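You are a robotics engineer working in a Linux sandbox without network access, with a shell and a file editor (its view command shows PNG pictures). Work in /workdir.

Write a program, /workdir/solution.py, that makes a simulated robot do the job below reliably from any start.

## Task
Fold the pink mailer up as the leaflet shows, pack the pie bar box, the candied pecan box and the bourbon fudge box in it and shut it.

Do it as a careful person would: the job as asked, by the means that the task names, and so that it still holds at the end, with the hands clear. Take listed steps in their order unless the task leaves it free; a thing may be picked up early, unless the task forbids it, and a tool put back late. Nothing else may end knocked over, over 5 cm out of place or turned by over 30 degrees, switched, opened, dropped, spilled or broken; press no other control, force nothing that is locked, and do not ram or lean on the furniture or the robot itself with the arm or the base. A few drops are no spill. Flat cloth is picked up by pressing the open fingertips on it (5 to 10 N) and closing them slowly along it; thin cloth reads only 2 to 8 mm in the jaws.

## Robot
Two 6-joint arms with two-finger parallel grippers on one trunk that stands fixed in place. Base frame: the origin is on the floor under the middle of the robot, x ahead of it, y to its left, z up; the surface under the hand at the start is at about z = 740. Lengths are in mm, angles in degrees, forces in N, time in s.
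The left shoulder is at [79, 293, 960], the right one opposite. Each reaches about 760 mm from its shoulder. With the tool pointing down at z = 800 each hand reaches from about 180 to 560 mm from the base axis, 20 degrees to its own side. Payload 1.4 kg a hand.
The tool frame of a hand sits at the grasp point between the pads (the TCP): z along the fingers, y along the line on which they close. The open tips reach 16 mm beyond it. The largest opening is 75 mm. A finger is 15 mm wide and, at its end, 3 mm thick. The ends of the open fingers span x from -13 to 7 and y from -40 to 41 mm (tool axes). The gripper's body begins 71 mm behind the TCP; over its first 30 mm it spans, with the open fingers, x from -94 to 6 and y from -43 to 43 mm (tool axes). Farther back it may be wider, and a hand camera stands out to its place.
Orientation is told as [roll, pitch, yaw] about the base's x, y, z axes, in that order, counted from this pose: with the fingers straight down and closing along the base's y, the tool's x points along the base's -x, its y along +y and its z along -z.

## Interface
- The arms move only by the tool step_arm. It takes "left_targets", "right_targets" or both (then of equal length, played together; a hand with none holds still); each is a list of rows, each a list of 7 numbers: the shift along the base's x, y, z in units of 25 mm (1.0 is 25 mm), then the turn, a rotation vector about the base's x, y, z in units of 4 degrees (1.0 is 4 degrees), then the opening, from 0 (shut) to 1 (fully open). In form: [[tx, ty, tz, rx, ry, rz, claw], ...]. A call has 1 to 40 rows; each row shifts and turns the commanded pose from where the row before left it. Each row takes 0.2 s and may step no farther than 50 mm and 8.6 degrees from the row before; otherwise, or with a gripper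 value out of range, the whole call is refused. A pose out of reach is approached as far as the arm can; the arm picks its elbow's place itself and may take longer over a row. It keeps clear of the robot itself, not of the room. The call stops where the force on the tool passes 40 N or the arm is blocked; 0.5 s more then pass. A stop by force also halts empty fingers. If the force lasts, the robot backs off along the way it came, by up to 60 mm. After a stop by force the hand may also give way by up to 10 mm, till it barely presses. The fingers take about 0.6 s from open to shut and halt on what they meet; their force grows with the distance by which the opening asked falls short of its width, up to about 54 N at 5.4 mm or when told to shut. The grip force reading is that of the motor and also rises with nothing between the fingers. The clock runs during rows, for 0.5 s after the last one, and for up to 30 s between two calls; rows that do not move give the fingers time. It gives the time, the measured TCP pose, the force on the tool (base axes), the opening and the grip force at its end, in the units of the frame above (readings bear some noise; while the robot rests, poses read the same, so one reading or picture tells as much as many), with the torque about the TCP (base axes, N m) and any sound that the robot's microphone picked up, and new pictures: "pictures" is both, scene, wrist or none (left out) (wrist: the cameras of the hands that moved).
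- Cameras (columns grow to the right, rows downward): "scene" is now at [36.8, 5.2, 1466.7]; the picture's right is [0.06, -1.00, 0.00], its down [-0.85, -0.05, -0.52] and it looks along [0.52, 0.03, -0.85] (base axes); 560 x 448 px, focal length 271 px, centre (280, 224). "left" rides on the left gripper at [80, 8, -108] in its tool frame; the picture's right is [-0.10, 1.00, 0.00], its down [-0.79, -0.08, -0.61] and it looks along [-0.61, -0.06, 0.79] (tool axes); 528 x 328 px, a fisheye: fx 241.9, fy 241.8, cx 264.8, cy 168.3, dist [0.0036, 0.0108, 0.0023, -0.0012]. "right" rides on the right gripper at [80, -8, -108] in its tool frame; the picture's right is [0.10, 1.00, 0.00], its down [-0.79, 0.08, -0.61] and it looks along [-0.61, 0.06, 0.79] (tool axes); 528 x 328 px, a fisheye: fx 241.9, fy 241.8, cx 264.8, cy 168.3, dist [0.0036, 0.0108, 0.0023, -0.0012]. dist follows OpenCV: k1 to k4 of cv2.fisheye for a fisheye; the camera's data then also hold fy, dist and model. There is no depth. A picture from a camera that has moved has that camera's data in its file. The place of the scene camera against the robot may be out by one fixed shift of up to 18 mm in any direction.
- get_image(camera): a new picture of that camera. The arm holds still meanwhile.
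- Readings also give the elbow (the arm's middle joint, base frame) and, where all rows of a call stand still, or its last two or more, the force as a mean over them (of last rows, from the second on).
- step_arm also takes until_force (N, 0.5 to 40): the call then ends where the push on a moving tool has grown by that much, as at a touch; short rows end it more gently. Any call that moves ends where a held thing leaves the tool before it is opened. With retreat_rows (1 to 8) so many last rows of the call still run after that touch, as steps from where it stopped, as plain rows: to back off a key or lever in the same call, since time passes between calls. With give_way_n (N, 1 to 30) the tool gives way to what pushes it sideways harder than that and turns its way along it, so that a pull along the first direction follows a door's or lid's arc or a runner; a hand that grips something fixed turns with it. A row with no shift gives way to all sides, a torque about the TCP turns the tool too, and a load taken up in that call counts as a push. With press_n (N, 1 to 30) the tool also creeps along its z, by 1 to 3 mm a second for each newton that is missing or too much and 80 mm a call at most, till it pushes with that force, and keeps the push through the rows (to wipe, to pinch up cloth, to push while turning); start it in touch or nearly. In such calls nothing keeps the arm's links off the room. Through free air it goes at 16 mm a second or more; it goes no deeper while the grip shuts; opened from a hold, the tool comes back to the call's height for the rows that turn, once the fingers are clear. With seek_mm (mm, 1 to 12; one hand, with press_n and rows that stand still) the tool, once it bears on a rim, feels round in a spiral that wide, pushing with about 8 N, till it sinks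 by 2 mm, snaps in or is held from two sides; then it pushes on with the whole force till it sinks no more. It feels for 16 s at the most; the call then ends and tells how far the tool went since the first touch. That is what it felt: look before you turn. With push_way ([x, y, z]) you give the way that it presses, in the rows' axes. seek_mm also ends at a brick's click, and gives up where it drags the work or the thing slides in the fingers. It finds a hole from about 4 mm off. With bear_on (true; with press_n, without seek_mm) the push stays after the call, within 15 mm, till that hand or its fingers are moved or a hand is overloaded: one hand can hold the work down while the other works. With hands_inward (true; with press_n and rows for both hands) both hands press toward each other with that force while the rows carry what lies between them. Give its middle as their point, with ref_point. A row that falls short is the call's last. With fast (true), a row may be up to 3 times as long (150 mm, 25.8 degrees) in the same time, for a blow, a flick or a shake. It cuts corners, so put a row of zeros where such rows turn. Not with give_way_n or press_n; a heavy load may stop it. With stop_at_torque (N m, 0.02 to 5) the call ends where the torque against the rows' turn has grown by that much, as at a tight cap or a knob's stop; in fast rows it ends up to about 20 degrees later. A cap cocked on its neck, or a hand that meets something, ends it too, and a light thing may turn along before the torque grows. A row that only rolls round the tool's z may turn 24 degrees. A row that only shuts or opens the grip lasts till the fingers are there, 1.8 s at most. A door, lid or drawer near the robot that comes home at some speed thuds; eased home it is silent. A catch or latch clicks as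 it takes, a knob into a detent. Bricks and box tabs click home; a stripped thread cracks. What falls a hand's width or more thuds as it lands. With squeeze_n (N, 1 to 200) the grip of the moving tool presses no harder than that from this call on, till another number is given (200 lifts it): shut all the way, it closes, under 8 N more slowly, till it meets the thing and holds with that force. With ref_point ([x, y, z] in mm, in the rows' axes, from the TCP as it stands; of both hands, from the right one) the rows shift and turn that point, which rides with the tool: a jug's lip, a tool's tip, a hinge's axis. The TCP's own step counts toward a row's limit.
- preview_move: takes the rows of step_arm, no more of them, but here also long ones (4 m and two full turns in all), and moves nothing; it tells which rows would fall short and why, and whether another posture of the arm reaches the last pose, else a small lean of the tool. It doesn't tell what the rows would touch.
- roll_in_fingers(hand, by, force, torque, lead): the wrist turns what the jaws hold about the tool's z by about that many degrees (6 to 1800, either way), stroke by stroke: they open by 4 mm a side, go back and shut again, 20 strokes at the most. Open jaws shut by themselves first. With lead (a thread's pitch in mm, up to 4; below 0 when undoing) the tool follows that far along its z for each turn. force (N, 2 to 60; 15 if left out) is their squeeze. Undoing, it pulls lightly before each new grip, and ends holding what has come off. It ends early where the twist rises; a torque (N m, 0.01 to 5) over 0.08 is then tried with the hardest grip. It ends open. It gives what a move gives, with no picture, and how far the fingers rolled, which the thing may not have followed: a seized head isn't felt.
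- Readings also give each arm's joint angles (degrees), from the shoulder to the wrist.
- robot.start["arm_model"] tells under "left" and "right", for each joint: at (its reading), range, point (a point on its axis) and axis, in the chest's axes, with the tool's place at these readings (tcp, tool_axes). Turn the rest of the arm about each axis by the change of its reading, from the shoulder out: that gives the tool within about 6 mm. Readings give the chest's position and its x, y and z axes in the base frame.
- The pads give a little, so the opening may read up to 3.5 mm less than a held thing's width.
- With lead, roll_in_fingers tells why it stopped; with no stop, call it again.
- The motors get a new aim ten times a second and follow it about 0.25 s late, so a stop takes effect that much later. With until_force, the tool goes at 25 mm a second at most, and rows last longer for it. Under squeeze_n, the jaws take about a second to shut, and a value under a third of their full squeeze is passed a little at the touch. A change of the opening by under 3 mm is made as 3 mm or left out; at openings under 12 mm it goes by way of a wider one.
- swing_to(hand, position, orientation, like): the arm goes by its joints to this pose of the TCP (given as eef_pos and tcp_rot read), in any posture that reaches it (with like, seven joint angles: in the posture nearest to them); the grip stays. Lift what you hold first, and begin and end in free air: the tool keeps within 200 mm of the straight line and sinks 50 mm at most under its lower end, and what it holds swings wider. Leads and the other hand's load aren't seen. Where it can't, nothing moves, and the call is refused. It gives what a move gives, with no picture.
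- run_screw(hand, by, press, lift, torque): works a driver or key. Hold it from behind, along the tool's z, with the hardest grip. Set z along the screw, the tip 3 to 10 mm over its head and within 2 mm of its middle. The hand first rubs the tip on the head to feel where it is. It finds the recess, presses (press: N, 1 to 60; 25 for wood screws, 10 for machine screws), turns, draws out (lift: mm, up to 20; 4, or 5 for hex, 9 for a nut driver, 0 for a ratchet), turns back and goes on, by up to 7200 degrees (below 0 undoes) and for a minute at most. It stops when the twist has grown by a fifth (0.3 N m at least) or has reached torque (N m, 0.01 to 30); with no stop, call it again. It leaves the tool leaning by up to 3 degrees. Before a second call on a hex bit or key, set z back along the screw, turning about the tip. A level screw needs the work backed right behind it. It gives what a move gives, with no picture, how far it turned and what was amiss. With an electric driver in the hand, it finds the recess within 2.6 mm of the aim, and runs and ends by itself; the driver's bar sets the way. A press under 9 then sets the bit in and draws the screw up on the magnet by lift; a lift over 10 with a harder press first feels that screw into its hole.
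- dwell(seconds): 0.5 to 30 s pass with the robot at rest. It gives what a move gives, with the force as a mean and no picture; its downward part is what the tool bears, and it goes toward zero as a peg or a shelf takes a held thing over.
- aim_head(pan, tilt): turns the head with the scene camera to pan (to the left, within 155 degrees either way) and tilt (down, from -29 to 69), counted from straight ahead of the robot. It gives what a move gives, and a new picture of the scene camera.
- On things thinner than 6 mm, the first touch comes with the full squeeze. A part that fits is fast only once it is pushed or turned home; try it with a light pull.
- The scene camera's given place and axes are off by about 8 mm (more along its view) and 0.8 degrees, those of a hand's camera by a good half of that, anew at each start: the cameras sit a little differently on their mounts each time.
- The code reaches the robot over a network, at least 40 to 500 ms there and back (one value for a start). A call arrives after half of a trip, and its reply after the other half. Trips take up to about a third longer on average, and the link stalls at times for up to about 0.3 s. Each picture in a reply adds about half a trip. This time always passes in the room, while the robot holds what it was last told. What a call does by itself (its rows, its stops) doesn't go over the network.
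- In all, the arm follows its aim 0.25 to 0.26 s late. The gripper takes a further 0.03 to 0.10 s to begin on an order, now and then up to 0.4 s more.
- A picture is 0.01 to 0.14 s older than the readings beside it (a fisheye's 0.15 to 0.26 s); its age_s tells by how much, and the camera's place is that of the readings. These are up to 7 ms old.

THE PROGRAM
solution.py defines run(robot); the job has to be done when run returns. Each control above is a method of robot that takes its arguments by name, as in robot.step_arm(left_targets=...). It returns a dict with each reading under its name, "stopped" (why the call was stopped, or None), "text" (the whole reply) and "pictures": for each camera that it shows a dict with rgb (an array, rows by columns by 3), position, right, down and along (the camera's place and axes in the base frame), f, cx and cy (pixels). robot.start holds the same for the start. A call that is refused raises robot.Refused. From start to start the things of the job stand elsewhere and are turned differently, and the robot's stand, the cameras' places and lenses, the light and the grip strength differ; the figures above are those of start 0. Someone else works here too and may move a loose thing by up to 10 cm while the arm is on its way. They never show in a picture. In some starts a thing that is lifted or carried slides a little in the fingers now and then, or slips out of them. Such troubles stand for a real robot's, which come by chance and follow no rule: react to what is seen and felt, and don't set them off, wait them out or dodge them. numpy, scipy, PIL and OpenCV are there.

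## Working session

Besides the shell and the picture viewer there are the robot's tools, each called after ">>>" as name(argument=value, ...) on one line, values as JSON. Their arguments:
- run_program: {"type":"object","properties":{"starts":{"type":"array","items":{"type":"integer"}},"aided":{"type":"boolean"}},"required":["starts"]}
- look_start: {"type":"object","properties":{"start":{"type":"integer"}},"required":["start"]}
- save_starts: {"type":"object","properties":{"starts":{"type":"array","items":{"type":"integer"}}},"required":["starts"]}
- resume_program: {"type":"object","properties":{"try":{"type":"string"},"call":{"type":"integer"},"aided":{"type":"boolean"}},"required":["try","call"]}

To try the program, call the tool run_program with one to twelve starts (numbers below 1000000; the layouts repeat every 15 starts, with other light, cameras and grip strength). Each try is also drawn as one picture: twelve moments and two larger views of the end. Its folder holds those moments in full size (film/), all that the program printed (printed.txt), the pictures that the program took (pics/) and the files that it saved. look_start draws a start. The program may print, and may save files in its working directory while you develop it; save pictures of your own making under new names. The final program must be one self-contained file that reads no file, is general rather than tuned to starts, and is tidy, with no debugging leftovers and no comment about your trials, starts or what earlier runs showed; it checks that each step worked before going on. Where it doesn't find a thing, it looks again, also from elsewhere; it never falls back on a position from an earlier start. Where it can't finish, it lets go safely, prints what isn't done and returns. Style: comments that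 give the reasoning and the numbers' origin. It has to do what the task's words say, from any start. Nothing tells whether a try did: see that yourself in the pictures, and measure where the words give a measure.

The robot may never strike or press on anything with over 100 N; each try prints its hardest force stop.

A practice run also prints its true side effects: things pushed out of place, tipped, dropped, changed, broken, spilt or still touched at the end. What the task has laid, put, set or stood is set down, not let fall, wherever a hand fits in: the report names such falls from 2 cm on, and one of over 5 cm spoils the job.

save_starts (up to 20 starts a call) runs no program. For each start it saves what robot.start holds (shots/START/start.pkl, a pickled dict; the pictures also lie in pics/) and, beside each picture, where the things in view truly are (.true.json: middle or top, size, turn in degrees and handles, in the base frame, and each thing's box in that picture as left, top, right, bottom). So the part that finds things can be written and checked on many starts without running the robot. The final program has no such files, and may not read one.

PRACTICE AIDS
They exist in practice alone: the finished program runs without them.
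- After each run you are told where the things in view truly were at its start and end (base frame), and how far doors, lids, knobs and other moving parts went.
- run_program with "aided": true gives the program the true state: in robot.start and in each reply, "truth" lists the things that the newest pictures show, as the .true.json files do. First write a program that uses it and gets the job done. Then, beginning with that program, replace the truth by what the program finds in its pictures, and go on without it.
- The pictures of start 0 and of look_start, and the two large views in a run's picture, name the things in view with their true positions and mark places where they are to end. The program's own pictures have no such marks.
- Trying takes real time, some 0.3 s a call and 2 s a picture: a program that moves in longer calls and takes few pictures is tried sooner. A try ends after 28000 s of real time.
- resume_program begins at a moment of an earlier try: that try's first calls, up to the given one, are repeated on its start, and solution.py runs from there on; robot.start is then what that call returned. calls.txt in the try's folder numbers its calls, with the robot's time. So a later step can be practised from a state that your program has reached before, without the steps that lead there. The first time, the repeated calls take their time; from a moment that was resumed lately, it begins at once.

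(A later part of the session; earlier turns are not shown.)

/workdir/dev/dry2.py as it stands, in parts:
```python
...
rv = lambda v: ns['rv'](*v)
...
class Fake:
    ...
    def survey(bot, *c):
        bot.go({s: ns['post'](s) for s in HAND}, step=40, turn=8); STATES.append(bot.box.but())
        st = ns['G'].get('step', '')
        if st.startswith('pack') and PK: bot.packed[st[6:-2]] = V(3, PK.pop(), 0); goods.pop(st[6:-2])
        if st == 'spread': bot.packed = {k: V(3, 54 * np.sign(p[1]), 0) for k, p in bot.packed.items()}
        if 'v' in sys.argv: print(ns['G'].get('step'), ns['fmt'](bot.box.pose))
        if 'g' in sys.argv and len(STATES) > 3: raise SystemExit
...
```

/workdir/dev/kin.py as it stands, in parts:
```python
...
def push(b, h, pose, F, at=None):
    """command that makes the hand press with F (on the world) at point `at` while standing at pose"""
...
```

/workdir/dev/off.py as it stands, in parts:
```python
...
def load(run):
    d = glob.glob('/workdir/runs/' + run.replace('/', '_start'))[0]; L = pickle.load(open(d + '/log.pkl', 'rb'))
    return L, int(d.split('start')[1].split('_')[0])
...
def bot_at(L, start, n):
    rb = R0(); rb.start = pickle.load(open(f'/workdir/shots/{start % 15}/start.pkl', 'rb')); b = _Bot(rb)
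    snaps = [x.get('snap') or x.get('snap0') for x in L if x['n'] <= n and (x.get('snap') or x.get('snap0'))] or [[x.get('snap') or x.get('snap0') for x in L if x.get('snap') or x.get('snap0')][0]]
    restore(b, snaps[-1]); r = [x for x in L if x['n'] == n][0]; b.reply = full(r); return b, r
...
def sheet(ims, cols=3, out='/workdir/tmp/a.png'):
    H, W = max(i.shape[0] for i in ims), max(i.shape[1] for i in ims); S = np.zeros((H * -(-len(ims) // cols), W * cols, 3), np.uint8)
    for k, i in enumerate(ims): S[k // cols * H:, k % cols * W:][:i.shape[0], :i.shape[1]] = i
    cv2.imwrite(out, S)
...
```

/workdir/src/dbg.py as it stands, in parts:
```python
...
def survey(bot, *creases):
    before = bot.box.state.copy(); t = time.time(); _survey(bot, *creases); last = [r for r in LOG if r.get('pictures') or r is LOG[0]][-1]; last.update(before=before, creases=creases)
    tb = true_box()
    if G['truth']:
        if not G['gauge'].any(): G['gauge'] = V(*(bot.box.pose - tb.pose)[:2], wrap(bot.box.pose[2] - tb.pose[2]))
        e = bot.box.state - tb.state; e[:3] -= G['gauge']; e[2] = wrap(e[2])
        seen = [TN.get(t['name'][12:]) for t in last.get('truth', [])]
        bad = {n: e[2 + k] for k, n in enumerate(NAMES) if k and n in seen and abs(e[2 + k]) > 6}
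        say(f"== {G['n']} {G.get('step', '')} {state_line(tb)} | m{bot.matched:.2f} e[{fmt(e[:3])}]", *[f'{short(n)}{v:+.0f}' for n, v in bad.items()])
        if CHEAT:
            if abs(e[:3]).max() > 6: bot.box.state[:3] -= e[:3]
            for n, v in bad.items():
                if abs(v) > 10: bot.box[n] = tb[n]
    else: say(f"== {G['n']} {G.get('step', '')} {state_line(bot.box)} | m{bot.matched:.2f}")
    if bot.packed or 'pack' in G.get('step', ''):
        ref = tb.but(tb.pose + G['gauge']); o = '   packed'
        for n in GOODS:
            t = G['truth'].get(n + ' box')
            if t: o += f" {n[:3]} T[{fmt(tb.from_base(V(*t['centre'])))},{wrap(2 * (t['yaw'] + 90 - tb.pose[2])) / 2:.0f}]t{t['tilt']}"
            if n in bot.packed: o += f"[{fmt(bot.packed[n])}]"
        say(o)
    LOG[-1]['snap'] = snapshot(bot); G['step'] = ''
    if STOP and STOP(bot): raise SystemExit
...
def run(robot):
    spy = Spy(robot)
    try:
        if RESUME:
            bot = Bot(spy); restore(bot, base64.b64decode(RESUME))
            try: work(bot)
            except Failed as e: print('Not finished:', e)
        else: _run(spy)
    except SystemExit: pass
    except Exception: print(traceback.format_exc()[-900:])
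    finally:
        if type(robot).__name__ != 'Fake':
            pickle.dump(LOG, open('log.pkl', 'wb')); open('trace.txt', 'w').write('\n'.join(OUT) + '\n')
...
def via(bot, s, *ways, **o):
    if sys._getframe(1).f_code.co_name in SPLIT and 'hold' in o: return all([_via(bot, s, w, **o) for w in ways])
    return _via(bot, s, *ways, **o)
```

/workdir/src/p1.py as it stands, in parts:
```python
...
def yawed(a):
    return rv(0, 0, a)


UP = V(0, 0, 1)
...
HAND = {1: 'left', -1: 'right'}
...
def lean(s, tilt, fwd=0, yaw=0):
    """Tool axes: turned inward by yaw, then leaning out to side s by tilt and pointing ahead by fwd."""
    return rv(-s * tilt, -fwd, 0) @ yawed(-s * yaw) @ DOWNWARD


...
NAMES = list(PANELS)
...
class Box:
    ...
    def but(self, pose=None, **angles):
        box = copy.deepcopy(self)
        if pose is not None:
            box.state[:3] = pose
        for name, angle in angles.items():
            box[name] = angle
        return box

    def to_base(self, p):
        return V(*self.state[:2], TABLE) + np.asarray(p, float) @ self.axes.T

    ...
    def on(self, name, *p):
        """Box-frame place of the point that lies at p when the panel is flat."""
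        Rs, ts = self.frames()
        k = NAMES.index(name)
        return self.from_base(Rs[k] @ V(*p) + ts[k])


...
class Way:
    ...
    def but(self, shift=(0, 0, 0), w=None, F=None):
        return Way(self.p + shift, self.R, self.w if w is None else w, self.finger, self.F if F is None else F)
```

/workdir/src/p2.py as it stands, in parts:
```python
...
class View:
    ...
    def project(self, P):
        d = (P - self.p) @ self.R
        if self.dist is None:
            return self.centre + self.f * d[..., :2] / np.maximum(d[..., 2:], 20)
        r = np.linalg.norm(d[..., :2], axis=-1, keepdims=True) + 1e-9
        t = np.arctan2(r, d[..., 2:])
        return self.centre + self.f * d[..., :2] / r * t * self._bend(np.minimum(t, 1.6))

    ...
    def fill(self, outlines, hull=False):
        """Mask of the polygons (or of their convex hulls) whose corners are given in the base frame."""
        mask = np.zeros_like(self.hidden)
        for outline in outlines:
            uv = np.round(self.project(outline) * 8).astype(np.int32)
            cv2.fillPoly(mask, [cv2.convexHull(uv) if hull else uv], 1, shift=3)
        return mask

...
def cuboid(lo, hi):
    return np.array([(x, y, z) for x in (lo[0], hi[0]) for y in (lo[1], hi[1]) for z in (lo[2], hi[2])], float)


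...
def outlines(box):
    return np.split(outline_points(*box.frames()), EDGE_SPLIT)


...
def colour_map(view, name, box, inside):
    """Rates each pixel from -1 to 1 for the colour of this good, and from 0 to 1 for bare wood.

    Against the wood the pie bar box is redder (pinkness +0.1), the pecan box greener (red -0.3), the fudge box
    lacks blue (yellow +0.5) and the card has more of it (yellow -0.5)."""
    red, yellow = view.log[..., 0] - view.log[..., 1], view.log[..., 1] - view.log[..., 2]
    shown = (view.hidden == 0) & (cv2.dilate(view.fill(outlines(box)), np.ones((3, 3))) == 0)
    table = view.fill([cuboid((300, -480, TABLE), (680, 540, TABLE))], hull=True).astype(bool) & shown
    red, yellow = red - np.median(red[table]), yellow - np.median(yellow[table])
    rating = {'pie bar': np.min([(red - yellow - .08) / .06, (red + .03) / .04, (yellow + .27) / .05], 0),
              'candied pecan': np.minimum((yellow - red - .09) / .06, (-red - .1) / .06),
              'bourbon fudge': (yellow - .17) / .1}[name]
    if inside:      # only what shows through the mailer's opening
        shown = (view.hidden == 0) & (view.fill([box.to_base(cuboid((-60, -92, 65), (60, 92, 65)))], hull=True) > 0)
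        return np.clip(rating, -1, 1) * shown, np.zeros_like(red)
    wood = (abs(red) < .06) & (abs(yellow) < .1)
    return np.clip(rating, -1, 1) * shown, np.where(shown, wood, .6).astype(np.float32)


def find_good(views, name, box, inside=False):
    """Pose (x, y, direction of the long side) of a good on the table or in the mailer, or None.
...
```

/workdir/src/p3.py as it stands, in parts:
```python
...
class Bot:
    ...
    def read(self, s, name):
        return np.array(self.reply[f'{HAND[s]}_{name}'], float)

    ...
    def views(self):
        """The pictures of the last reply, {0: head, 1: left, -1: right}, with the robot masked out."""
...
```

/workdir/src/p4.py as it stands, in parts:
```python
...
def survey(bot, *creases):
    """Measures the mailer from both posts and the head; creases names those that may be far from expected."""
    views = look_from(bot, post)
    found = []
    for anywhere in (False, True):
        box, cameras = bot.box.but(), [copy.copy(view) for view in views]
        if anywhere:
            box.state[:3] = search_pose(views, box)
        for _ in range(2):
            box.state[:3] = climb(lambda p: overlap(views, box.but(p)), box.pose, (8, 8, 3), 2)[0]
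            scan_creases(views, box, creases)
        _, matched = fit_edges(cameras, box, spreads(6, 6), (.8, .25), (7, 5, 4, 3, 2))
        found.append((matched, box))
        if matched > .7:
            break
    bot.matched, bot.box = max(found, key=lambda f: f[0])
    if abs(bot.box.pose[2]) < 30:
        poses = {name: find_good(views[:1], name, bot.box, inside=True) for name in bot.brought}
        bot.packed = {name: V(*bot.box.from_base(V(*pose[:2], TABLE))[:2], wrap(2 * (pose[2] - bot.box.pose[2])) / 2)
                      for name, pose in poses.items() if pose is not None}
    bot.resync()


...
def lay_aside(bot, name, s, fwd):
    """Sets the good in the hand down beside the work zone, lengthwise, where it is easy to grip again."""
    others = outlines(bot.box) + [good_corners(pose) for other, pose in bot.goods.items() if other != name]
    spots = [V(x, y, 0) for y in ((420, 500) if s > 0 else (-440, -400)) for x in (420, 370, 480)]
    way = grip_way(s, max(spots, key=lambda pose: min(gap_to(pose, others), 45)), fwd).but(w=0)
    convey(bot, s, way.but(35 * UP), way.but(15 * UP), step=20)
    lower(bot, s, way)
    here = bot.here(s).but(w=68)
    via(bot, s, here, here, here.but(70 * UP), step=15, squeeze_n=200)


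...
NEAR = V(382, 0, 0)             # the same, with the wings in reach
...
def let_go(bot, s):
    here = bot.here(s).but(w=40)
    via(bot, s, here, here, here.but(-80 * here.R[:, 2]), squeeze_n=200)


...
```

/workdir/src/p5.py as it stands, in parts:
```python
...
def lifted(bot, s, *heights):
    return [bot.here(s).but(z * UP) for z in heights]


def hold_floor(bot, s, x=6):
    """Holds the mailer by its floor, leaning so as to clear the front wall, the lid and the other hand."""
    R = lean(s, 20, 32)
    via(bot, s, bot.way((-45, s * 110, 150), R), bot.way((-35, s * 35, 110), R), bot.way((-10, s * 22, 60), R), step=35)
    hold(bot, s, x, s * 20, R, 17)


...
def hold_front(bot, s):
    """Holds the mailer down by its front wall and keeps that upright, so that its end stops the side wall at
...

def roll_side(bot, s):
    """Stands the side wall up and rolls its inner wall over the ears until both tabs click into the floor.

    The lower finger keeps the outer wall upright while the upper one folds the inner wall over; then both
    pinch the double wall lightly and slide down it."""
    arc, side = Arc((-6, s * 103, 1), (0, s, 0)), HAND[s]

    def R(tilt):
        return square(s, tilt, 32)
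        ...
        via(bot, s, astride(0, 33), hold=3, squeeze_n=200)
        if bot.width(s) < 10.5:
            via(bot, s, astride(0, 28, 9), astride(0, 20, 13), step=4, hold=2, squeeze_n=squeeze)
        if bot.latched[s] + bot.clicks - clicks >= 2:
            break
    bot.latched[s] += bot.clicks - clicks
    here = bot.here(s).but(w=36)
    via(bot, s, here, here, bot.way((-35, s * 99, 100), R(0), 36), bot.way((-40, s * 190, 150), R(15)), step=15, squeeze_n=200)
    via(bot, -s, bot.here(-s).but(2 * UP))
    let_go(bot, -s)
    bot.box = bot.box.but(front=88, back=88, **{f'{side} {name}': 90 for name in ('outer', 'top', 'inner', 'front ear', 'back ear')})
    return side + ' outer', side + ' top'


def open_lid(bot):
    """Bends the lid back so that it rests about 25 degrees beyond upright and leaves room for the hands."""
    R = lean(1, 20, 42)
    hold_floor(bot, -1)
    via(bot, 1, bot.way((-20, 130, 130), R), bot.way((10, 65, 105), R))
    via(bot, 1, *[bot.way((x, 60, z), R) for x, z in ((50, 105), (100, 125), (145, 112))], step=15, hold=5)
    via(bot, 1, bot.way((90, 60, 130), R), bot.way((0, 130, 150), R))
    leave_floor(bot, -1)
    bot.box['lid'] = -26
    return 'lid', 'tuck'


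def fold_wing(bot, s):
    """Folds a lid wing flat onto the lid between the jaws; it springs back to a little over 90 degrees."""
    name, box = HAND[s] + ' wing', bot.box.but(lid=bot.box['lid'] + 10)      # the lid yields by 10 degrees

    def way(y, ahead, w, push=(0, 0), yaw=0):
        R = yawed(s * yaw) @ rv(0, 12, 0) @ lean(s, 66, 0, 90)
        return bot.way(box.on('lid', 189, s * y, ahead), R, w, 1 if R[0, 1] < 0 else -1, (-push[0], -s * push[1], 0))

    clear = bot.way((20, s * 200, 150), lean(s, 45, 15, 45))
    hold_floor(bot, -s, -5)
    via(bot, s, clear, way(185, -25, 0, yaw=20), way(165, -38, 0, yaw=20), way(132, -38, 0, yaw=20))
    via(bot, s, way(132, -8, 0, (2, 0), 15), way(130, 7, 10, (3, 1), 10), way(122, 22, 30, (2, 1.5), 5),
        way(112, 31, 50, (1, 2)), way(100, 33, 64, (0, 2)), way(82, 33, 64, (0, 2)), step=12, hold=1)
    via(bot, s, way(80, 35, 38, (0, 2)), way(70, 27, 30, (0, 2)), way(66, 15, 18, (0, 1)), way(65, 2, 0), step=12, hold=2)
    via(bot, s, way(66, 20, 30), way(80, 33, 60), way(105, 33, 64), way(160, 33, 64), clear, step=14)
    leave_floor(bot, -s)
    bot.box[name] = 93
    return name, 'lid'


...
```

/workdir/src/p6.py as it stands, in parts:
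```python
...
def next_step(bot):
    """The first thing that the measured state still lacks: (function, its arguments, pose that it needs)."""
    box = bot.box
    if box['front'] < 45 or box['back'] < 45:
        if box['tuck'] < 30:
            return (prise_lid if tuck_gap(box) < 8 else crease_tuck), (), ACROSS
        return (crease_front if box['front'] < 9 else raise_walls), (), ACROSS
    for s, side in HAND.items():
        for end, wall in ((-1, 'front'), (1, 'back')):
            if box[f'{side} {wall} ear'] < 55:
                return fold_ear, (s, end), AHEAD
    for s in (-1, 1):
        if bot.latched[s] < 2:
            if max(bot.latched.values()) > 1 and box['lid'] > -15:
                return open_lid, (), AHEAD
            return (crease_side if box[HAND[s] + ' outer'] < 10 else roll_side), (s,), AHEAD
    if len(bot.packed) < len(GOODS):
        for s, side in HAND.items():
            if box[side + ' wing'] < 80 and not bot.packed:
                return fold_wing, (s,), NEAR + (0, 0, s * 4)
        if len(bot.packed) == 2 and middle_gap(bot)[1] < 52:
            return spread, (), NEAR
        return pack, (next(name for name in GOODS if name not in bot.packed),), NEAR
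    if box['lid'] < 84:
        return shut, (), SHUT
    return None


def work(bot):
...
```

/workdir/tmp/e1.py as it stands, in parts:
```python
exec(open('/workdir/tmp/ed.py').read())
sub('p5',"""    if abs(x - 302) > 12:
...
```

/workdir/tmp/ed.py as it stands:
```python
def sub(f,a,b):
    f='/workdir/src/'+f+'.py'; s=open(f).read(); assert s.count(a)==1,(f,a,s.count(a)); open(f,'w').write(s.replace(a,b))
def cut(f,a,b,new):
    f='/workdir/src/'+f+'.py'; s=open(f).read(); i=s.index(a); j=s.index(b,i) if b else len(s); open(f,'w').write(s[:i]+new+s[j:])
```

```bash
cd /workdir && ./trs 077/4 250 272 '.' 'fr|tu|[LR]([fb]e|ou|to|in)'; ./m.py 077/4 256-258l 256-258s c=3 crop=200,120,380,270 f=0.9
```

```text
251 hold_floor:1127 r[3,-17,72]F[-3,-2,0]w0
252 hold:1107 r[9,-15,38]F[-1,0,1]w0
253 hold:1108 r[4,-18,14]F[-1,-1,2]w0
254 hold:1110 r[-2,-23,6]F[-6,-5,25]w0
255 fold_wing:1372 l[129,138,127]F[2,1,0]w0
256 fold_wing:1373 l[84,122,130]F[4,1,-1]w0 M[406,20,4] ba91 li-10 Lwi5
257 fold_wing:1373 l[71,121,131]F[-2,-0,-1]w10 M[406,20,4] ba91 li-6 Lwi12
258 fold_wing:1373 l[70,115,132]F[-2,1,1]w30 M[406,20,4] ba91 li3 Lwi10
259 fold_wing:1373 l[79,104,132]F[3,3,-0]w50 M[406,20,4] ba91 li4 Lwi11
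260 fold_wing:1373 l[86,90,131]F[3,4,-0]w64 M[406,20,4] ba91 li6 Lwi10
261 fold_wing:1373 l[87,72,131]F[6,4,-1]w64 M[406,20,4] ba91 li7 Lwi14
262 fold_wing:1375 l[74,69,133]F[8,3,-1]w38 M[406,20,4] ba91 li6 Lwi15
263 fold_wing:1375 l[73,59,134]F[1,2,-1]w30 M[406,20,4] ba91 li6 Lwi16
264 fold_wing:1375 l[76,56,135]F[-3,2,1]w18 M[406,20,4] ba91 li4 Lwi8
265 fold_wing:1375 l[78,56,134]F[-3,0,1]w0 M[406,20,4] ba91 li3 Lwi6
266 fold_wing:1376 l[38,208,157]F[4,1,-1]w0
267 leave_floor:1133 r[-31,-144,173]F[3,2,1]w0
268 survey:798 l[28,237,227]F[0,-1,-1]w0 r[-31,-269,232]F[-3,1,-2]w0 M[405,23,7] ba91 li-2 Lwi4
269 survey:816
270 survey:816
== 270 fold_wing[1] M[405,23,7] ba91 li-2 Lwi4 | m0.88 e[2,1,0]
```

```bash
cd /workdir && sed -n '1,3p' runs/076_start4/calls.txt | cut -c1-200; grep -nE '^ *(18[0-3]|24[4-9]|25[0-2])\b' runs/076_start4/calls.txt | cut -c1-150; ./tr 076/4 244 256 140; head -3 runs/077_start4/calls.txt | cut -c1-150;  grep -nE '^ *(24[8-9]|25[0-2])\b' runs/077_start4/calls.txt | cut -c1-150
```

```text
1 2.6 s step_arm
2 3.8 s aim_head
3 11.1 s step_arm
180:180 522.9 s step_arm
181:181 525.3 s step_arm
182:182 527.3 s step_arm
183:183 528.9 s step_arm
244:244 681.0 s step_arm
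245:245 686.9 s step_arm
246:246 688.5 s step_arm
247:247 691.0 s step_arm
248:248 693.3 s step_arm
249:249 695.1 s step_arm
250:250 697.5 s step_arm
251:251 702.6 s step_arm
252:252 703.5 s step_arm
244 survey:798 l[-61,255,219]F[-2,-1,-2]w0 r[-65,-256,221]F[3,-0,0]w0 M[454,-1,1] fr90 li-20 tu43 Lou90 Lto82 Lin98 Rou90 Rto79 Rin101
== 244 roll_side[1] M[454,-1,1] fr90 ba89 li-20 tu43 Lfe90 Lbe90 Lou90 Lto82 Lin98 Rfe90 Rbe90 Rou90 Rto79 Rin101 | m0.82 e[1,-1,1] Lto+23 L
245 seize:1049 l[-66,43,119]F[-5,4,0]w40
246 seize:1050 l[-65,44,41]F[-0,-0,1]w40
247 seize:1051 l[-65,44,40]F[0,-0,1]w3
248 carry:1078 l[-132,46,41]F[-0,0,-2]w3
249 let_go:1058 l[-62,45,117]F[0,1,-1]w40
250 survey:798 l[13,251,220]F[-3,0,-2]w0 r[-18,-259,221]F[1,-0,0]w0 M[393,3,4] ba89 li-20 tu43 Lou90 Lto82 Lin97 Rou90 Rto79 Rin101
== 250 carry[] M[393,3,4] fr90 ba89 li-20 tu43 Lfe90 Lbe90 Lou90 Lto82 Lin97 Rfe90 Rbe90 Rou90 Rto79 Rin101 | m0.94 e[1,-1,0] Lin-8
251 hold_floor:1127 r[-11,-24,62]F[-3,-2,2]w0
252 hold:1107 r[-5,-22,27]F[-1,-1,3]w0
253 hold:1108 r[-4,-21,9]F[-5,-4,12]w0
254 hold:1110 r[-8,-24,3]F[-5,-3,25]w0
255 fold_wing:1372 l[112,130,119]F[3,-0,-0]w0
256 fold_wing:1373 l[84,82,120]F[4,3,1]w64 M[398,6,3] fr90 ba91 li8 tu28 Lwi19 Lou90 Lto82 Lin97 Rou90 Rto79 Rin101
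1 2.6 s step_arm
2 3.8 s aim_head
3 11.1 s step_arm
248:248 694.3 s step_arm
249:249 696.1 s step_arm
250:250 698.5 s step_arm
251:251 702.9 s step_arm
252:252 703.9 s step_arm
```

View /workdir/tmp/a.png

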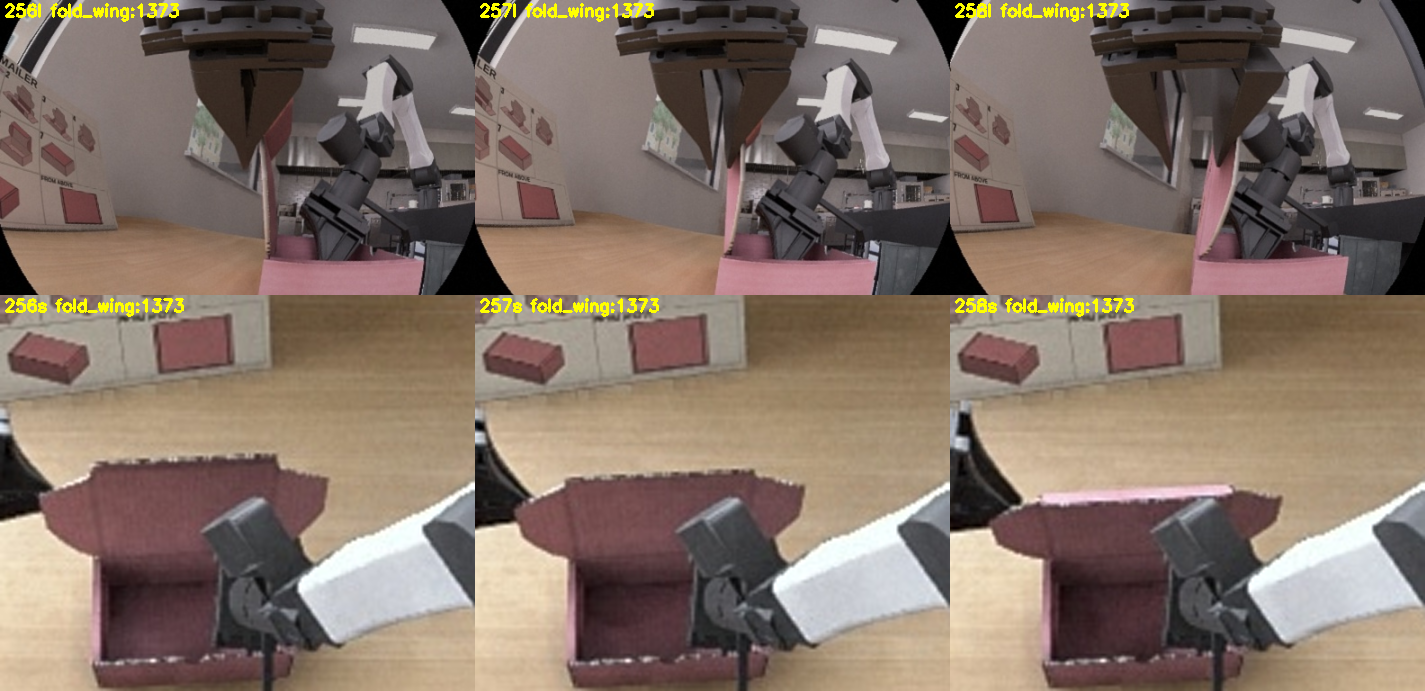

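```bash
cd /workdir && cat > tmp/e2.py <<'E'
exec(open('/workdir/tmp/ed.py').read())
cut('p5',"def open_lid(bot):","    via(bot, s, way(80, 35, 38",'''def open_lid(bot):
    """Bends the lid back so that it rests about 25 degrees beyond upright and leaves room for the hands."""
    R = lean(1, 12, 42)
    hold_front(bot, -1)
    via(bot, 1, bot.way((-50, 150, 130), R), bot.way((-10, 45, 105), R))
    via(bot, 1, *[bot.way((x, 42, z), R) for x, z in ((50, 105), (100, 122), (145, 108))], step=15, hold=8)
    via(bot, 1, bot.way((90, 42, 125), R), bot.way((-15, 45, 125), R), bot.way((-50, 150, 140), R))
    leave_front(bot, -1)
    bot.box['lid'] = -24
    return 'lid', 'tuck'


def fold_wing(bot, s):
    """Folds a lid wing flat onto the lid between the jaws; it springs back to a little over 90 degrees.

    The lid's crease is hardly stiffer than the wing's. So the finger is rolled at first, to bear low on the wing."""
    name, box = HAND[s] + ' wing', bot.box.but(lid=bot.box['lid'] + 10)      # the lid yields by 10 degrees

    def way(y, ahead, w, push=(0, 0), yaw=0):
        R = yawed(s * yaw) @ rv(0, 12 + 1.5 * yaw, 0) @ lean(s, 66, 0, 90)
        return bot.way(box.on('lid', 189 - yaw / 2, s * y, ahead), R, w, 1 if R[0, 1] < 0 else -1, (-push[0], -s * push[1], 0))

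    clear = bot.way((20, s * 200, 150), lean(s, 45, 15, 45))
    hold_floor(bot, -s, -5)
    via(bot, s, clear, way(185, -25, 0, yaw=20), way(165, -38, 0, yaw=20), way(132, -38, 0, yaw=20))
    via(bot, s, way(132, -8, 0, (2, 0), 20), way(130, 7, 6, (3, 1), 18), way(124, 22, 24, (3, 1.5), 12),
        way(113, 32, 50, (1.5, 2), 5), way(100, 34, 64, (0, 2)), way(82, 33, 64, (0, 2)), step=12, hold=1)
''')
sub('p5',"""    via(bot, -s, bot.here(-s).but(2 * UP))
    let_go(bot, -s)
""","""    leave_front(bot, -s)
""")
sub('p5',"""def roll_side(bot, s):""","""def leave_front(bot, s):
    via(bot, s, *lifted(bot, s, 2))
    let_go(bot, s)


def roll_side(bot, s):""")
sub('p6',"""        if len(bot.packed) == 2 and""","""        if box['lid'] > -13:
            return open_lid, (), NEAR
        if len(bot.packed) == 2 and""")
sub('p2',"""    if inside:      # only what shows through the mailer's opening
        shown = (view.hidden == 0) & (view.fill([box.to_base(cuboid((-60, -92, 65), (60, 92, 65)))], hull=True) > 0)
""","""    if inside:      # only what shows through the mailer's opening; there shaded card is as red as the pie bar box
        wings = [P for panel, P in zip(NAMES, outlines(box)) if 'wing' in panel]
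        opening = view.fill([box.to_base(cuboid((-60, -92, 65), (60, 92, 65)))], hull=True)
        shown = (view.hidden == 0) & (opening > view.fill(wings))
        if name == 'pie bar':
            card = np.percentile(yellow[view.fill(outlines(box)) > 0], 35)
            rating = np.min([(yellow - card - .08) / .04, (.25 - yellow) / .1, (red + .03) / .05], 0)
""")
sub('p4',"find_good(views[:1], name, bot.box, inside=True)","find_good(views, name, bot.box, inside=True)")
sub('p4',"""    here = bot.here(s).but(w=68)
""","""    bot.brought.discard(name)
    here = bot.here(s).but(w=68)
""")
sub('dbg',"""            try: work(bot)""","""            try: survey(bot, *NAMES[1:]); work(bot)""")
sub('dbg',"""o = '   packed'""","""o = f"{G['n']}   packed\"""")
E
python3 tmp/e2.py && ./mk "FILM=('fold_wing','open_lid','pack','lower','spread','shut'); SPLIT=('fold_wing',)" 076/4 250 && python3 dev/dry2.py 4 q | tail -12
```

```text
  ! carry:1084 l lim3=80 0@4; l lim2=0 -2@3 /17
  ! let_go:1064 l REACH -264@18 q=[ 81.  70.  22.  82. 117. 107.] /19
  ! survey:67 r REACH -388@8 q=[-28. 118.   2.  88.  91. -26.]; r lim2=0 -12@0; r body-table -167@6; r cam-table -69@6; r wrist-table -115@8; r arm-table -11@8 /9
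  ! seize:1055 l lim5=100 0@12 /14
  ! let_go:1064 l REACH -316@14 q=[ 45.  38. 120.  21.  38. 118.] /19
  ! survey:67 r REACH -388@20 q=[-28. 118.   2.  88.  91. -26.]; r lim2=0 -12@0; r body-table -167@20; r cam-table -69@20; r wrist-table -115@20; r arm-table -11@20; l lim3=80 0@5 /21
  ! shut:1471 l lim5=100 0@16; l REACH -34@21 q=[ 50.  39.  61.  58.  63. 118.] /22
  ! shut:1474 l lim5=100 1@4 /6
  ! shut:1475 l lim5=100 0@1; l REACH -11@5 q=[ 46.  42.  81.  67.  89. 118.] /35
  ! shut:1476 l REACH -341@22 q=[ 59.  15. 114.  36.  64. 118.]; r REACH -245@22 q=[-26. 118.   2.  88.  56.  15.]; r lim2=0 -12@0; r body-table -165@22; r cam-table -57@22; r wrist-table -115@22; r arm-table -11@22; l PLATE 0@10 /23
  ! survey:67 r REACH -388@19 q=[-27. 118.   2.  88.  91. -25.]; r body-table -167@6; r cam-table -68@18 /20
time 305 calls 98
```

```bash
cd /workdir && ./mk "" && python3 dev/dry2.py 4 q | tail -12 | cut -c1-200; ./mk "FILM=('fold_wing','open_lid','pack','lower','spread','shut'); SPLIT=('fold_wing',)" 076/4 250
```

```text
   park bou 528,-297,168 27 -> 420,-440,0
   park pie 386,239,52 27 -> 480,420,0
  ! crease_tuck:1191 ARMS 27@12 /13
Not finished: ('roll_side', -1) did not work
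time 623 calls 253
```

```bash
cd /workdir && grep -n -i -B1 -A3 "click\|width" dev/dry2.py | cut -c1-240 | head -40
```

```text
21-        s.start = st; s.r = dict(st); s.A = {h: Arm(st, h) for h in ('left', 'right')}; s.t = 0; s.last = {}; s.n = 0
22:        s.c = {h: [V(*st[h + '_eef_pos']), Rotation.from_euler('xyz', st[h + '_tcp_rot'], degrees=True).as_matrix() @ DOWNWARD, np.array(st[h + '_joint angles'])[s.A[h].used], st[h + '_width']] for h in s.A}
23-    def step_arm(s, **kw):
24-        rows = {h: kw[h + '_targets'] for h in s.A if h + '_targets' in kw}; msg = {}; s.n += 1
25-        def rep(k, v, i):
--
49-        if new: print('  !', s.tag, '; '.join(f'{k} {v:.0f}@{i}' for k, (v, i) in new.items()), f'/{n}')
50:        r = dict(s.r); r['text'] = 'click click' if kw.get('squeeze_n') == 10 else ''; r['stopped'] = None
51-        for h in s.A:
52-            p, R, q, w = s.c[h]; r[h + '_eef_pos'] = p; r[h + '_tcp_rot'] = Rotation.from_matrix(R @ DOWNWARD).as_euler('xyz', degrees=True)
53:            r[h + '_width'] = max(w, 45 if who in ('pick', 'lay_aside', 'pack', 'lower') else 3 if who == 'seize' else 0); r[h + '_joint angles'] = np.insert(q, 2, 0); r[h + '_ft_force'] = V(0, 0, 0)
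54-        s.r = r; return r
55-    def aim_head(s, **k): return s.r
56-    def dwell(s, **k): return s.r
```

```bash
cd /workdir && sed -i "s/kw.get('squeeze_n') == 10/kw.get('squeeze_n') == 13/" dev/dry2.py && ./mk "" && python3 dev/dry2.py 4 q | tail -12 | cut -c1-200; ./mk "FILM=('fold_wing','open_lid','pack','lower','spread','shut'); SPLIT=('fold_wing',)" 076/4 250
```

```text
   park bou 528,-297,168 27 -> 420,-440,0
   park pie 386,239,52 27 -> 480,420,0
  ! crease_tuck:1191 ARMS 27@12 /13
  ! open_lid:1365 ARMS 22@2 /21
time 764 calls 282
```

>>> resume_program(try="076_start4", call=250, aided=true)

```text
start 4: the program ran to its end; ended at 1129 s after 160 calls; force stops 0; side effects: none; picture: runs/078_start4/film.png
truly, at the start (base frame, mm): pink mailer middle [428.0, -13.0, 741.0], turned -130.0 degrees; pie bar box middle [386.0, 239.0, 750.0], turned -38.0 degrees; pink mailer inside top [431.0, -16.0, 743.0], turned -130.0 degrees; candied pecan box middle [382.0, 495.0, 750.0], turned 92.0 degrees; bourbon fudge box middle [528.0, -297.0, 750.0], turned 78.0 degrees; pink mailer front wall middle [355.0, 48.0, 741.0], turned to 0.0 degrees (shut 90.0, open 0.0); pink mailer left front ear middle [437.0, 146.0, 741.0], turned to -0.0 degrees (shut 90.0, open 0.0); pink mailer right front ear middle [273.0, -52.0, 741.0], turned to -0.0 degrees (shut 90.0, open 0.0); pink mailer left outer wall middle [514.0, 91.0, 741.0], turned to 0.0 degrees (shut 90.0, open 0.0); pink mailer left wall top middle [536.0, 118.0, 741.0], turned to 0.0 degrees (shut 90.0, open 0.0); pink mailer left inner wall middle [558.0, 144.0, 741.0], turned to 0.0 degrees (shut 90.0, open 0.0); pink mailer right lid wing middle [502.0, -224.0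, 741.0], turned to 0.0 degrees (shut 90.0, open 0.0); pink mailer right outer wall middle [342.0, -117.0, 741.0], turned to 0.0 degrees (shut 90.0, open 0.0); pink mailer right back ear middle [419.0, -172.0, 741.0], turned to 0.0 degrees (shut 90.0, open 0.0); pink mailer right inner wall middle [298.0, -171.0, 741.0], turned to 0.0 degrees (shut 90.0, open 0.0); pink mailer right wall top middle [320.0, -144.0, 741.0], turned to 0.0 degrees (shut 90.0, open 0.0)
truly, at the end (base frame, mm): pink mailer middle [395.0, 1.0, 741.0], turned -91.0 degrees; pie bar box middle [401.0, 58.0, 753.0], turned -95.0 degrees; pink mailer inside top [399.0, 1.0, 743.0], turned -91.0 degrees; candied pecan box middle [400.0, -49.0, 753.0], turned 93.0 degrees; bourbon fudge box middle [397.0, 4.0, 753.0], turned 88.0 degrees; pink mailer right lid wing middle [466.0, -92.0, 872.0], turned to 90.9 degrees (shut 90.0, open 0.0); pink mailer left lid wing middle [470.0, 93.0, 872.0], turned to 87.0 degrees (shut 90.0, open 0.0); pink mailer right wall top middle [393.0, -99.0, 805.0], turned to 76.9 degrees (shut 90.0, open 0.0); pink mailer left wall top middle [397.0, 101.0, 805.0], turned to 82.4 degrees (shut 90.0, open 0.0); pink mailer right outer wall middle [393.0, -102.0, 773.0], turned to 89.7 degrees (shut 90.0, open 0.0); pink mailer left outer wall middle [397.0, 104.0, 773.0], turned to 89.6 degrees (shut 90.0, open 0.0); pink mailer right inner wall middle [393.0, -95.0, 775.0], turned to 102.3 degrees (shut 90.0, open 0.0); pink mailer left inner wall middle [397.0, 97.0, 774.0], turned to 96.9 degrees (shut 90.0, open 0.0); pink mailer tuck flap middle [509.0, -1.0, 943.0], turned to 42.8 degrees (shut 90.0, open 0.0); pink mailer lid middle [488.0, -1.0, 860.0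], turned to -25.9 degrees (shut 90.0, open 0.0); pink mailer front wall middle [331.0, 2.0, 773.0], turned to 89.2 degrees (shut 90.0, open 0.0)
truly, parts that move: pink mailer front wall turns from 90 (shut) to 0 (open) degrees: 0 at the start, 0 to 90.5 on the way, 89.2 at the end; pink mailer left front ear turns from 90 (shut) to 0 (open) degrees: -0 at the start, -0 to -0 on the way, -0 at the end; pink mailer right front ear turns from 90 (shut) to 0 (open) degrees: -0 at the start, -0 to -0 on the way, -0 at the end; pink mailer left outer wall turns from 90 (shut) to 0 (open) degrees: 0 at the start, 0 to 89.6 on the way, 89.6 at the end; pink mailer left wall top turns from 90 (shut) to 0 (open) degrees: 0 at the start, 0 to 82.4 on the way, 82.4 at the end; pink mailer left inner wall turns from 90 (shut) to 0 (open) degrees: 0 at the start, 0 to 98.4 on the way, 96.9 at the end; pink mailer right lid wing turns from 90 (shut) to 0 (open) degrees: 0 at the start, 0 to 172 on the way, 90.9 at the end; pink mailer right outer wall turns from 90 (shut) to 0 (open) degrees: 0 at the start, 0 to 89.7 on the way, 89.7 at the end
  ! 346 lower:947 stopped in row 8 (left hand): the force on the tool changed by as much as was asked; the commanded p
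  ! 370 lower:947 stopped in row 8 (right hand): the force on the tool changed by as much as was asked; the commanded 
  FAILED 377 pack['pie bar'] FAILED the pie bar box is not to be seen
  ! 379 withdraw:836 right hand out of reach, approached as far as the arm can: row 6 (row 6: joint 4 at its end (1 is at
  ! 382 withdraw:836 left hand out of reach, approached as far as the arm can: row 5 (row 5: joint 4 at its end (1 is at 
  FAILED 389 pack['pie bar'] FAILED the pie bar box is not to be seen
  ! 391 withdraw:836 right hand out of reach, approached as far as the arm can: row 5 (row 5: joint 4 at its end (1 is at
  ! 394 withdraw:836 left hand out of reach, approached as far as the arm can: row 5 (row 5: joint 4 at its end (1 is at 
  FAILED 403 pack['pie bar'] FAILED the pie bar box is not to be seen
  ! 405 withdraw:836 right hand out of reach, approached as far as the arm can: row 6 (row 6: joint 4 at its end (1 is at
  ! 408 withdraw:836 left hand out of reach, approached as far as the arm can: row 5 (row 5: joint 4 at its end (1 is at 
Not finished: ('pack', 'pie bar') did not work
```

```bash
cd /workdir && ./trs 078/4 250 412 '^==|^--|packed|fold_wing:.*M\[|open_lid.*M\[|pack:|lower|spread.*M\[' 'fr|ba|tu|[LR]([fb]e|ou|to|in)' 140 | head -64; python3 - <<'E'
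exec(open('/workdir/dev/off.py').read())
L,st=load('078/4'); n=[r['n'] for r in L if r['tag'].startswith('survey') and len(r['pictures'])==3 and r['n']>370][0]
b,r=bot_at(L,st,n); ims=[]
for s,v in b.views().items():
    rgb=b.reply['pictures'][HAND.get(s,'scene')]['rgb']; im=np.ascontiguousarray(rgb[...,::-1])
    m=colour_map(v,'pie bar',b.box,True)[0]; mm=cv2.cvtColor(((m+1)*127).astype(np.uint8),cv2.COLOR_GRAY2BGR)
    c=v.project(b.box.to_base((0,0,40))).astype(int); sl=(slice(max(0,c[1]-55),c[1]+55),slice(c[0]-70,c[0]+70))
    ims+=[cv2.resize(np.vstack([im[sl],mm[sl]]),None,fx=3,fy=3,interpolation=cv2.INTER_CUBIC)]
sheet(ims)
E
```

```text
== 253  M[406,20,4] li-20 | m0.89 e[1,1,-0] Lou+8 Lto+23 Rwi-7 Rou+7 Rto+12
== 260 carry[] M[388,0,4] li-21 | m0.94 e[1,1,0] Rwi-7
266 fold_wing:1385 l[72,128,115]F[4,2,-1]w0 M[393,5,4] li-12 Lwi8
267 fold_wing:1385 l[62,127,114]F[6,2,-1]w6 M[393,5,4] li-4 Lwi14
268 fold_wing:1385 l[56,123,114]F[3,3,-2]w24 M[393,5,4] li4 Lwi22
269 fold_wing:1385 l[62,110,119]F[-0,3,-2]w50 M[393,5,4] li4 Lwi43
270 fold_wing:1385 l[77,97,122]F[1,6,1]w64 M[393,5,4] li6 Lwi45
271 fold_wing:1385 l[83,81,121]F[-1,1,-0]w64 M[393,4,4] li10 Lwi22
272 fold_wing:1387 l[71,79,124]F[8,1,-2]w37 M[393,4,4] li8 Lwi22
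273 fold_wing:1387 l[70,70,126]F[1,2,2]w30 M[393,4,4] li7 Lwi22
274 fold_wing:1387 l[68,67,125]F[-2,0,-1]w18 M[393,4,4] li5 Lwi22
275 fold_wing:1387 l[68,65,125]F[-4,-0,1]w0 M[393,4,4] Lwi22
== 278 fold_wing[1] M[390,8,8] Lwi22 | m0.88 e[0,1,0]
284 fold_wing:1385 l[52,129,117]F[3,1,-2]w0 M[394,12,8] Lwi22
285 fold_wing:1385 l[40,127,114]F[2,-1,0]w7 M[394,12,8] li4 Lwi35
286 fold_wing:1385 l[32,122,108]F[2,1,-2]w24 M[394,12,8] li4 Lwi52
287 fold_wing:1385 l[37,112,109]F[-1,1,0]w50 M[394,12,8] li4 Lwi68
288 fold_wing:1385 l[45,97,111]F[-2,1,-0]w64 M[394,12,8] Lwi85
289 fold_wing:1385 l[44,78,111]F[1,2,-1]w64 M[394,12,8] li-4 Lwi107
290 fold_wing:1387 l[39,78,111]F[3,0,-3]w38 M[394,12,8] li4 Lwi116
291 fold_wing:1387 l[45,70,112]F[-1,5,-2]w28 M[393,12,9] li4 Lwi136
292 fold_wing:1387 l[51,68,113]F[1,5,-2]w17 M[393,12,9] Lwi154
293 fold_wing:1387 l[63,68,114]F[-1,2,-5]w5 M[391,13,10] li-8 Lwi172
== 296 fold_wing[1] M[391,12,10] li-5 Lwi91 | m0.90 e[1,1,-0] Lwi+7
== 303 carry[] M[388,0,-3] li-5 Lwi91 | m0.91 e[0,1,0]
309 fold_wing:1385 r[73,-131,115]F[3,-1,-1]w0 M[393,7,-10] Lwi90
310 fold_wing:1385 r[62,-131,115]F[5,-0,-2]w6 M[393,7,-10] li6 Lwi88 Rwi10
311 fold_wing:1385 r[55,-126,113]F[-1,1,-0]w24 M[393,7,-10] li6 Lwi88 Rwi29
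312 fold_wing:1385 r[59,-114,111]F[-1,-2,-0]w50 M[393,7,-10] li5 Lwi88 Rwi46
313 fold_wing:1385 r[67,-97,115]F[-2,-4,1]w64 M[393,7,-10] li6 Lwi88 Rwi70
314 fold_wing:1385 r[61,-81,112]F[3,-3,-1]w64 M[393,7,-10] Rwi106
315 fold_wing:1387 r[48,-81,116]F[4,-2,-2]w38 M[393,7,-10] Rwi110
316 fold_wing:1387 r[50,-72,118]F[-2,-4,1]w30 M[393,7,-10] Rwi131
317 fold_wing:1387 r[56,-70,119]F[-1,-4,-0]w18 M[393,7,-10] Rwi151
318 fold_wing:1387 r[69,-69,118]F[-2,-0,1]w6 M[392,7,-10] li-10 Rwi172
== 321 fold_wing[-1] M[393,7,-10] li-2 Lwi87 Rwi91 | m0.92 e[-1,2,1]
== 327 carry[] M[390,0,0] Lwi87 Rwi91 | m0.93 e[0,1,1]
333 open_lid:1365 l[125,46,100]F[-6,2,2]w0 M[396,-1,-1] li-52 Lwi87 Rwi91
== 338 open_lid M[395,-1,-1] li-26 Lwi87 Rwi91 | m0.87 e[2,1,0] Lto+10
345 pack:1426 l[-9,32,43]F[1,0,1]w46
346 lower:947 l[-7,33,17]F[1,0,-0]w46 r[-120,-545,210]F[0,1,0]w0 M[395,-1,-1] li-26 Lwi87 Rwi91 STOP 8 : F changed by as much as was asked; 
347 pack:1435 l[-56,199,151]F[2,-1,0]w53
== 348 pack['pie bar'] M[395,-1,-1] li-26 Lwi87 Rwi91 | m0.87 e[1,1,0] Lto+11
348   packed pie T[3,34,13,0]t0[4,34,1] can T[-22,496,10,3]t0 bou T[40,-440,10,1]t0
355 pack:1426 l[-10,-32,41]F[1,-0,1]w45
356 lower:947 l[-9,-31,13]F[-1,2,8]w45 M[395,-1,-1] li-26 Lwi87 Rwi91
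357 pack:1435 l[-57,199,153]F[2,-1,0]w53
== 358 pack['candied pecan'] M[395,-1,-1] li-26 Lwi87 Rwi91 | m0.83 e[1,1,0] Lin+7
358   packed pie T[3,34,13,0]t0[3,41,0] can T[4,-30,13,0]t0[1,-31,2] bou T[40,-440,10,1]t0
360 spread:1447 l[2,-1,8]F[-3,3,1]w46 M[395,1,-1] li-26 Lwi87 Rwi91
== 362 spread M[395,1,-1] li-26 Lwi87 Rwi91 | m0.85 e[1,0,-0] Lto+6 Lin+7
362   packed pie T[5,55,13,-3]t0[4,57,2] can T[6,-50,13,4]t0[5,-52,1] bou T[40,-442,10,1]t0
369 pack:1426 r[-10,3,44]F[0,1,0]w46
370 lower:947 l[-149,538,207]F[-1,-1,-0]w0 r[-9,3,17]F[2,2,-0]w46 M[395,1,-1] li-26 Lwi87 Rwi91 STOP 8 : F changed by as much as was asked; 
371 pack:1435 r[-56,-199,154]F[2,1,-0]w53
== 372 pack['bourbon fudge'] M[395,1,-1] li-26 Lwi87 Rwi91 | m0.87 e[1,0,0] Lto+6 Lin+7
372   packed pie T[5,57,13,-4]t0 can T[6,-50,13,4]t0 bou T[2,3,13,-1]t0[3,5,4]
== 384 pack['pie bar'] FAILED M[395,1,-1] li-26 Lwi87 Rwi91 | m0.86 e[-0,2,-0] Lwi+11 Lto+8 Lin+6 Rou+8 Rto+16
384   packed pie T[5,57,13,-4]t0 can T[6,-50,13,4]t0 bou T[2,3,13,-1]t0[3,3,2]
== 398 pack['pie bar'] FAILED M[395,1,-1] li-26 Lwi87 Rwi91 | m0.85 e[-1,2,0] Lwi+11 Lto+8 Rou+7 Rto+15
398   packed pie T[5,57,13,-4]t0 can T[6,-50,13,4]t0 bou T[2,3,13,-1]t0[3,3,-0]
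== 410 pack['pie bar'] FAILED M[395,1,-1] li-26 Lwi87 Rwi91 | m0.87 e[-1,2,0] Lto+8 Lin+6 Rou+9 Rto+15
410   packed pie T[5,57,13,-4]t0 can T[6,-50,13,4]t0 bou T[2,3,13,-1]t0[5,4,2]
```

View /workdir/tmp/a.png

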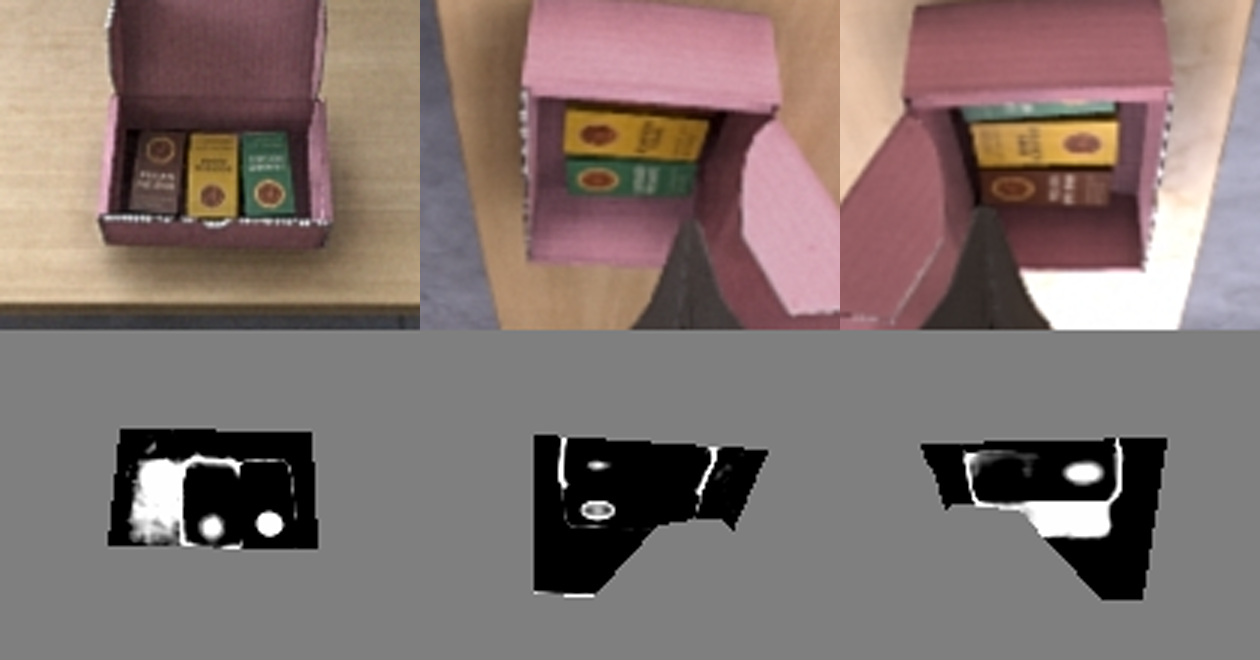

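```bash
cd /workdir && ./trs 076/4 210 226 '.' 'fr|tu|[LR]([fb]e|to|in)' 130; grep -hE '^==.*(crease_side)' runs/07[35]*/trace.txt | sed -E 's/ (fr|tu|[LR]([fb]e|to|in))-?[0-9]+//g' | cut -c1-100; ./trs 075/4 174 181 . 'fr|tu|[LR]([fb]e|to|in)' 130
```

```text
210 survey:816
== 210 open_lid M[444,7,1] ba88 Rou90 | m0.88 e[1,-1,1] Rto+10
211 seize:1049 l[-72,53,120]F[-3,3,0]w40
212 seize:1050 l[-69,55,43]F[0,-1,1]w40
213 seize:1051 l[-68,55,42]F[-2,2,0]w2
214 crease_side:1288 l[-68,115,75]F[-1,-0,2]w2
215 crease_side:1289 l[-63,49,44]F[-2,3,9]w2
216 let_go:1058 l[-71,54,121]F[2,-2,-1]w39
217 survey:798 l[-54,253,218]F[-1,-1,-2]w0 r[-68,-257,221]F[-1,1,0]w0 M[452,3,2] Lou6 Rou90
218 survey:816
== 218 crease_side[1] M[452,3,2] ba88 Lou6 Rou90 | m0.92 e[1,-1,1]
219 seize:1049 l[-73,53,119]F[-3,4,0]w40
220 seize:1050 l[-70,54,42]F[-1,1,3]w40
221 seize:1051 l[-69,54,41]F[0,-1,3]w2
222 crease_side:1288 l[-67,114,75]F[0,1,2]w2
223 crease_side:1289 l[-69,54,41]F[1,1,4]w2
224 let_go:1058 l[-77,54,118]F[-2,2,-1]w41
225 survey:798 l[-54,253,217]F[0,-1,-2]w0 r[-67,-257,220]F[-1,-0,0]w0 M[451,3,2] Lou21 Rou90
226 survey:816
== 226 crease_side[1] M[451,3,2] ba88 Lou21 Rou90 | m0.94 e[0,-1,1]
== 213 crease_side[-1] M[438,8,3] ba81 Rou21 | m0.93 e[1,0,-0]
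== 211 crease_side[-1] M[440,11,3] ba78 Rwi-4 Rou19 | m0.93 e[-0,0,-0]
== 180 crease_side[-1] M[439,-1,2] ba79 Rou20 | m0.92 e[-0,1,-0]
== 181 crease_side[-1] M[438,3,1] ba80 Rou21 | m0.95 e[-1,1,1]
== 264 crease_side[1] M[445,16,4] ba84 li-48 Lou20 Rou90 | m0.94 e[1,-2,0]
174 survey:797 l[-46,252,220]F[-1,-0,-0]w0 r[-49,-257,219]F[3,-1,1]w0 M[438,3,1]
== 174 fold_ear[-1, 1] M[438,3,1] ba80 | m0.95 e[-0,1,0]
175 seize:1046 r[-90,-58,116]F[-2,-3,-1]w40
176 seize:1047 r[-71,-57,41]F[-1,-0,1]w40
177 seize:1048 r[-71,-57,40]F[-0,2,2]w2
178 crease_side:1285 r[-71,-116,76]F[-0,-1,2]w2
179 crease_side:1286 r[-71,-58,40]F[-2,-3,2]w2
180 let_go:1055 r[-87,-58,116]F[-1,-1,-2]w41
181 survey:797 l[-45,252,221]F[-1,-1,-0]w0 r[-51,-261,222]F[-3,1,-1]w0 M[438,3,1] Rou21
== 181 crease_side[-1] M[438,3,1] ba80 Rou21 | m0.95 e[-1,1,1]
```

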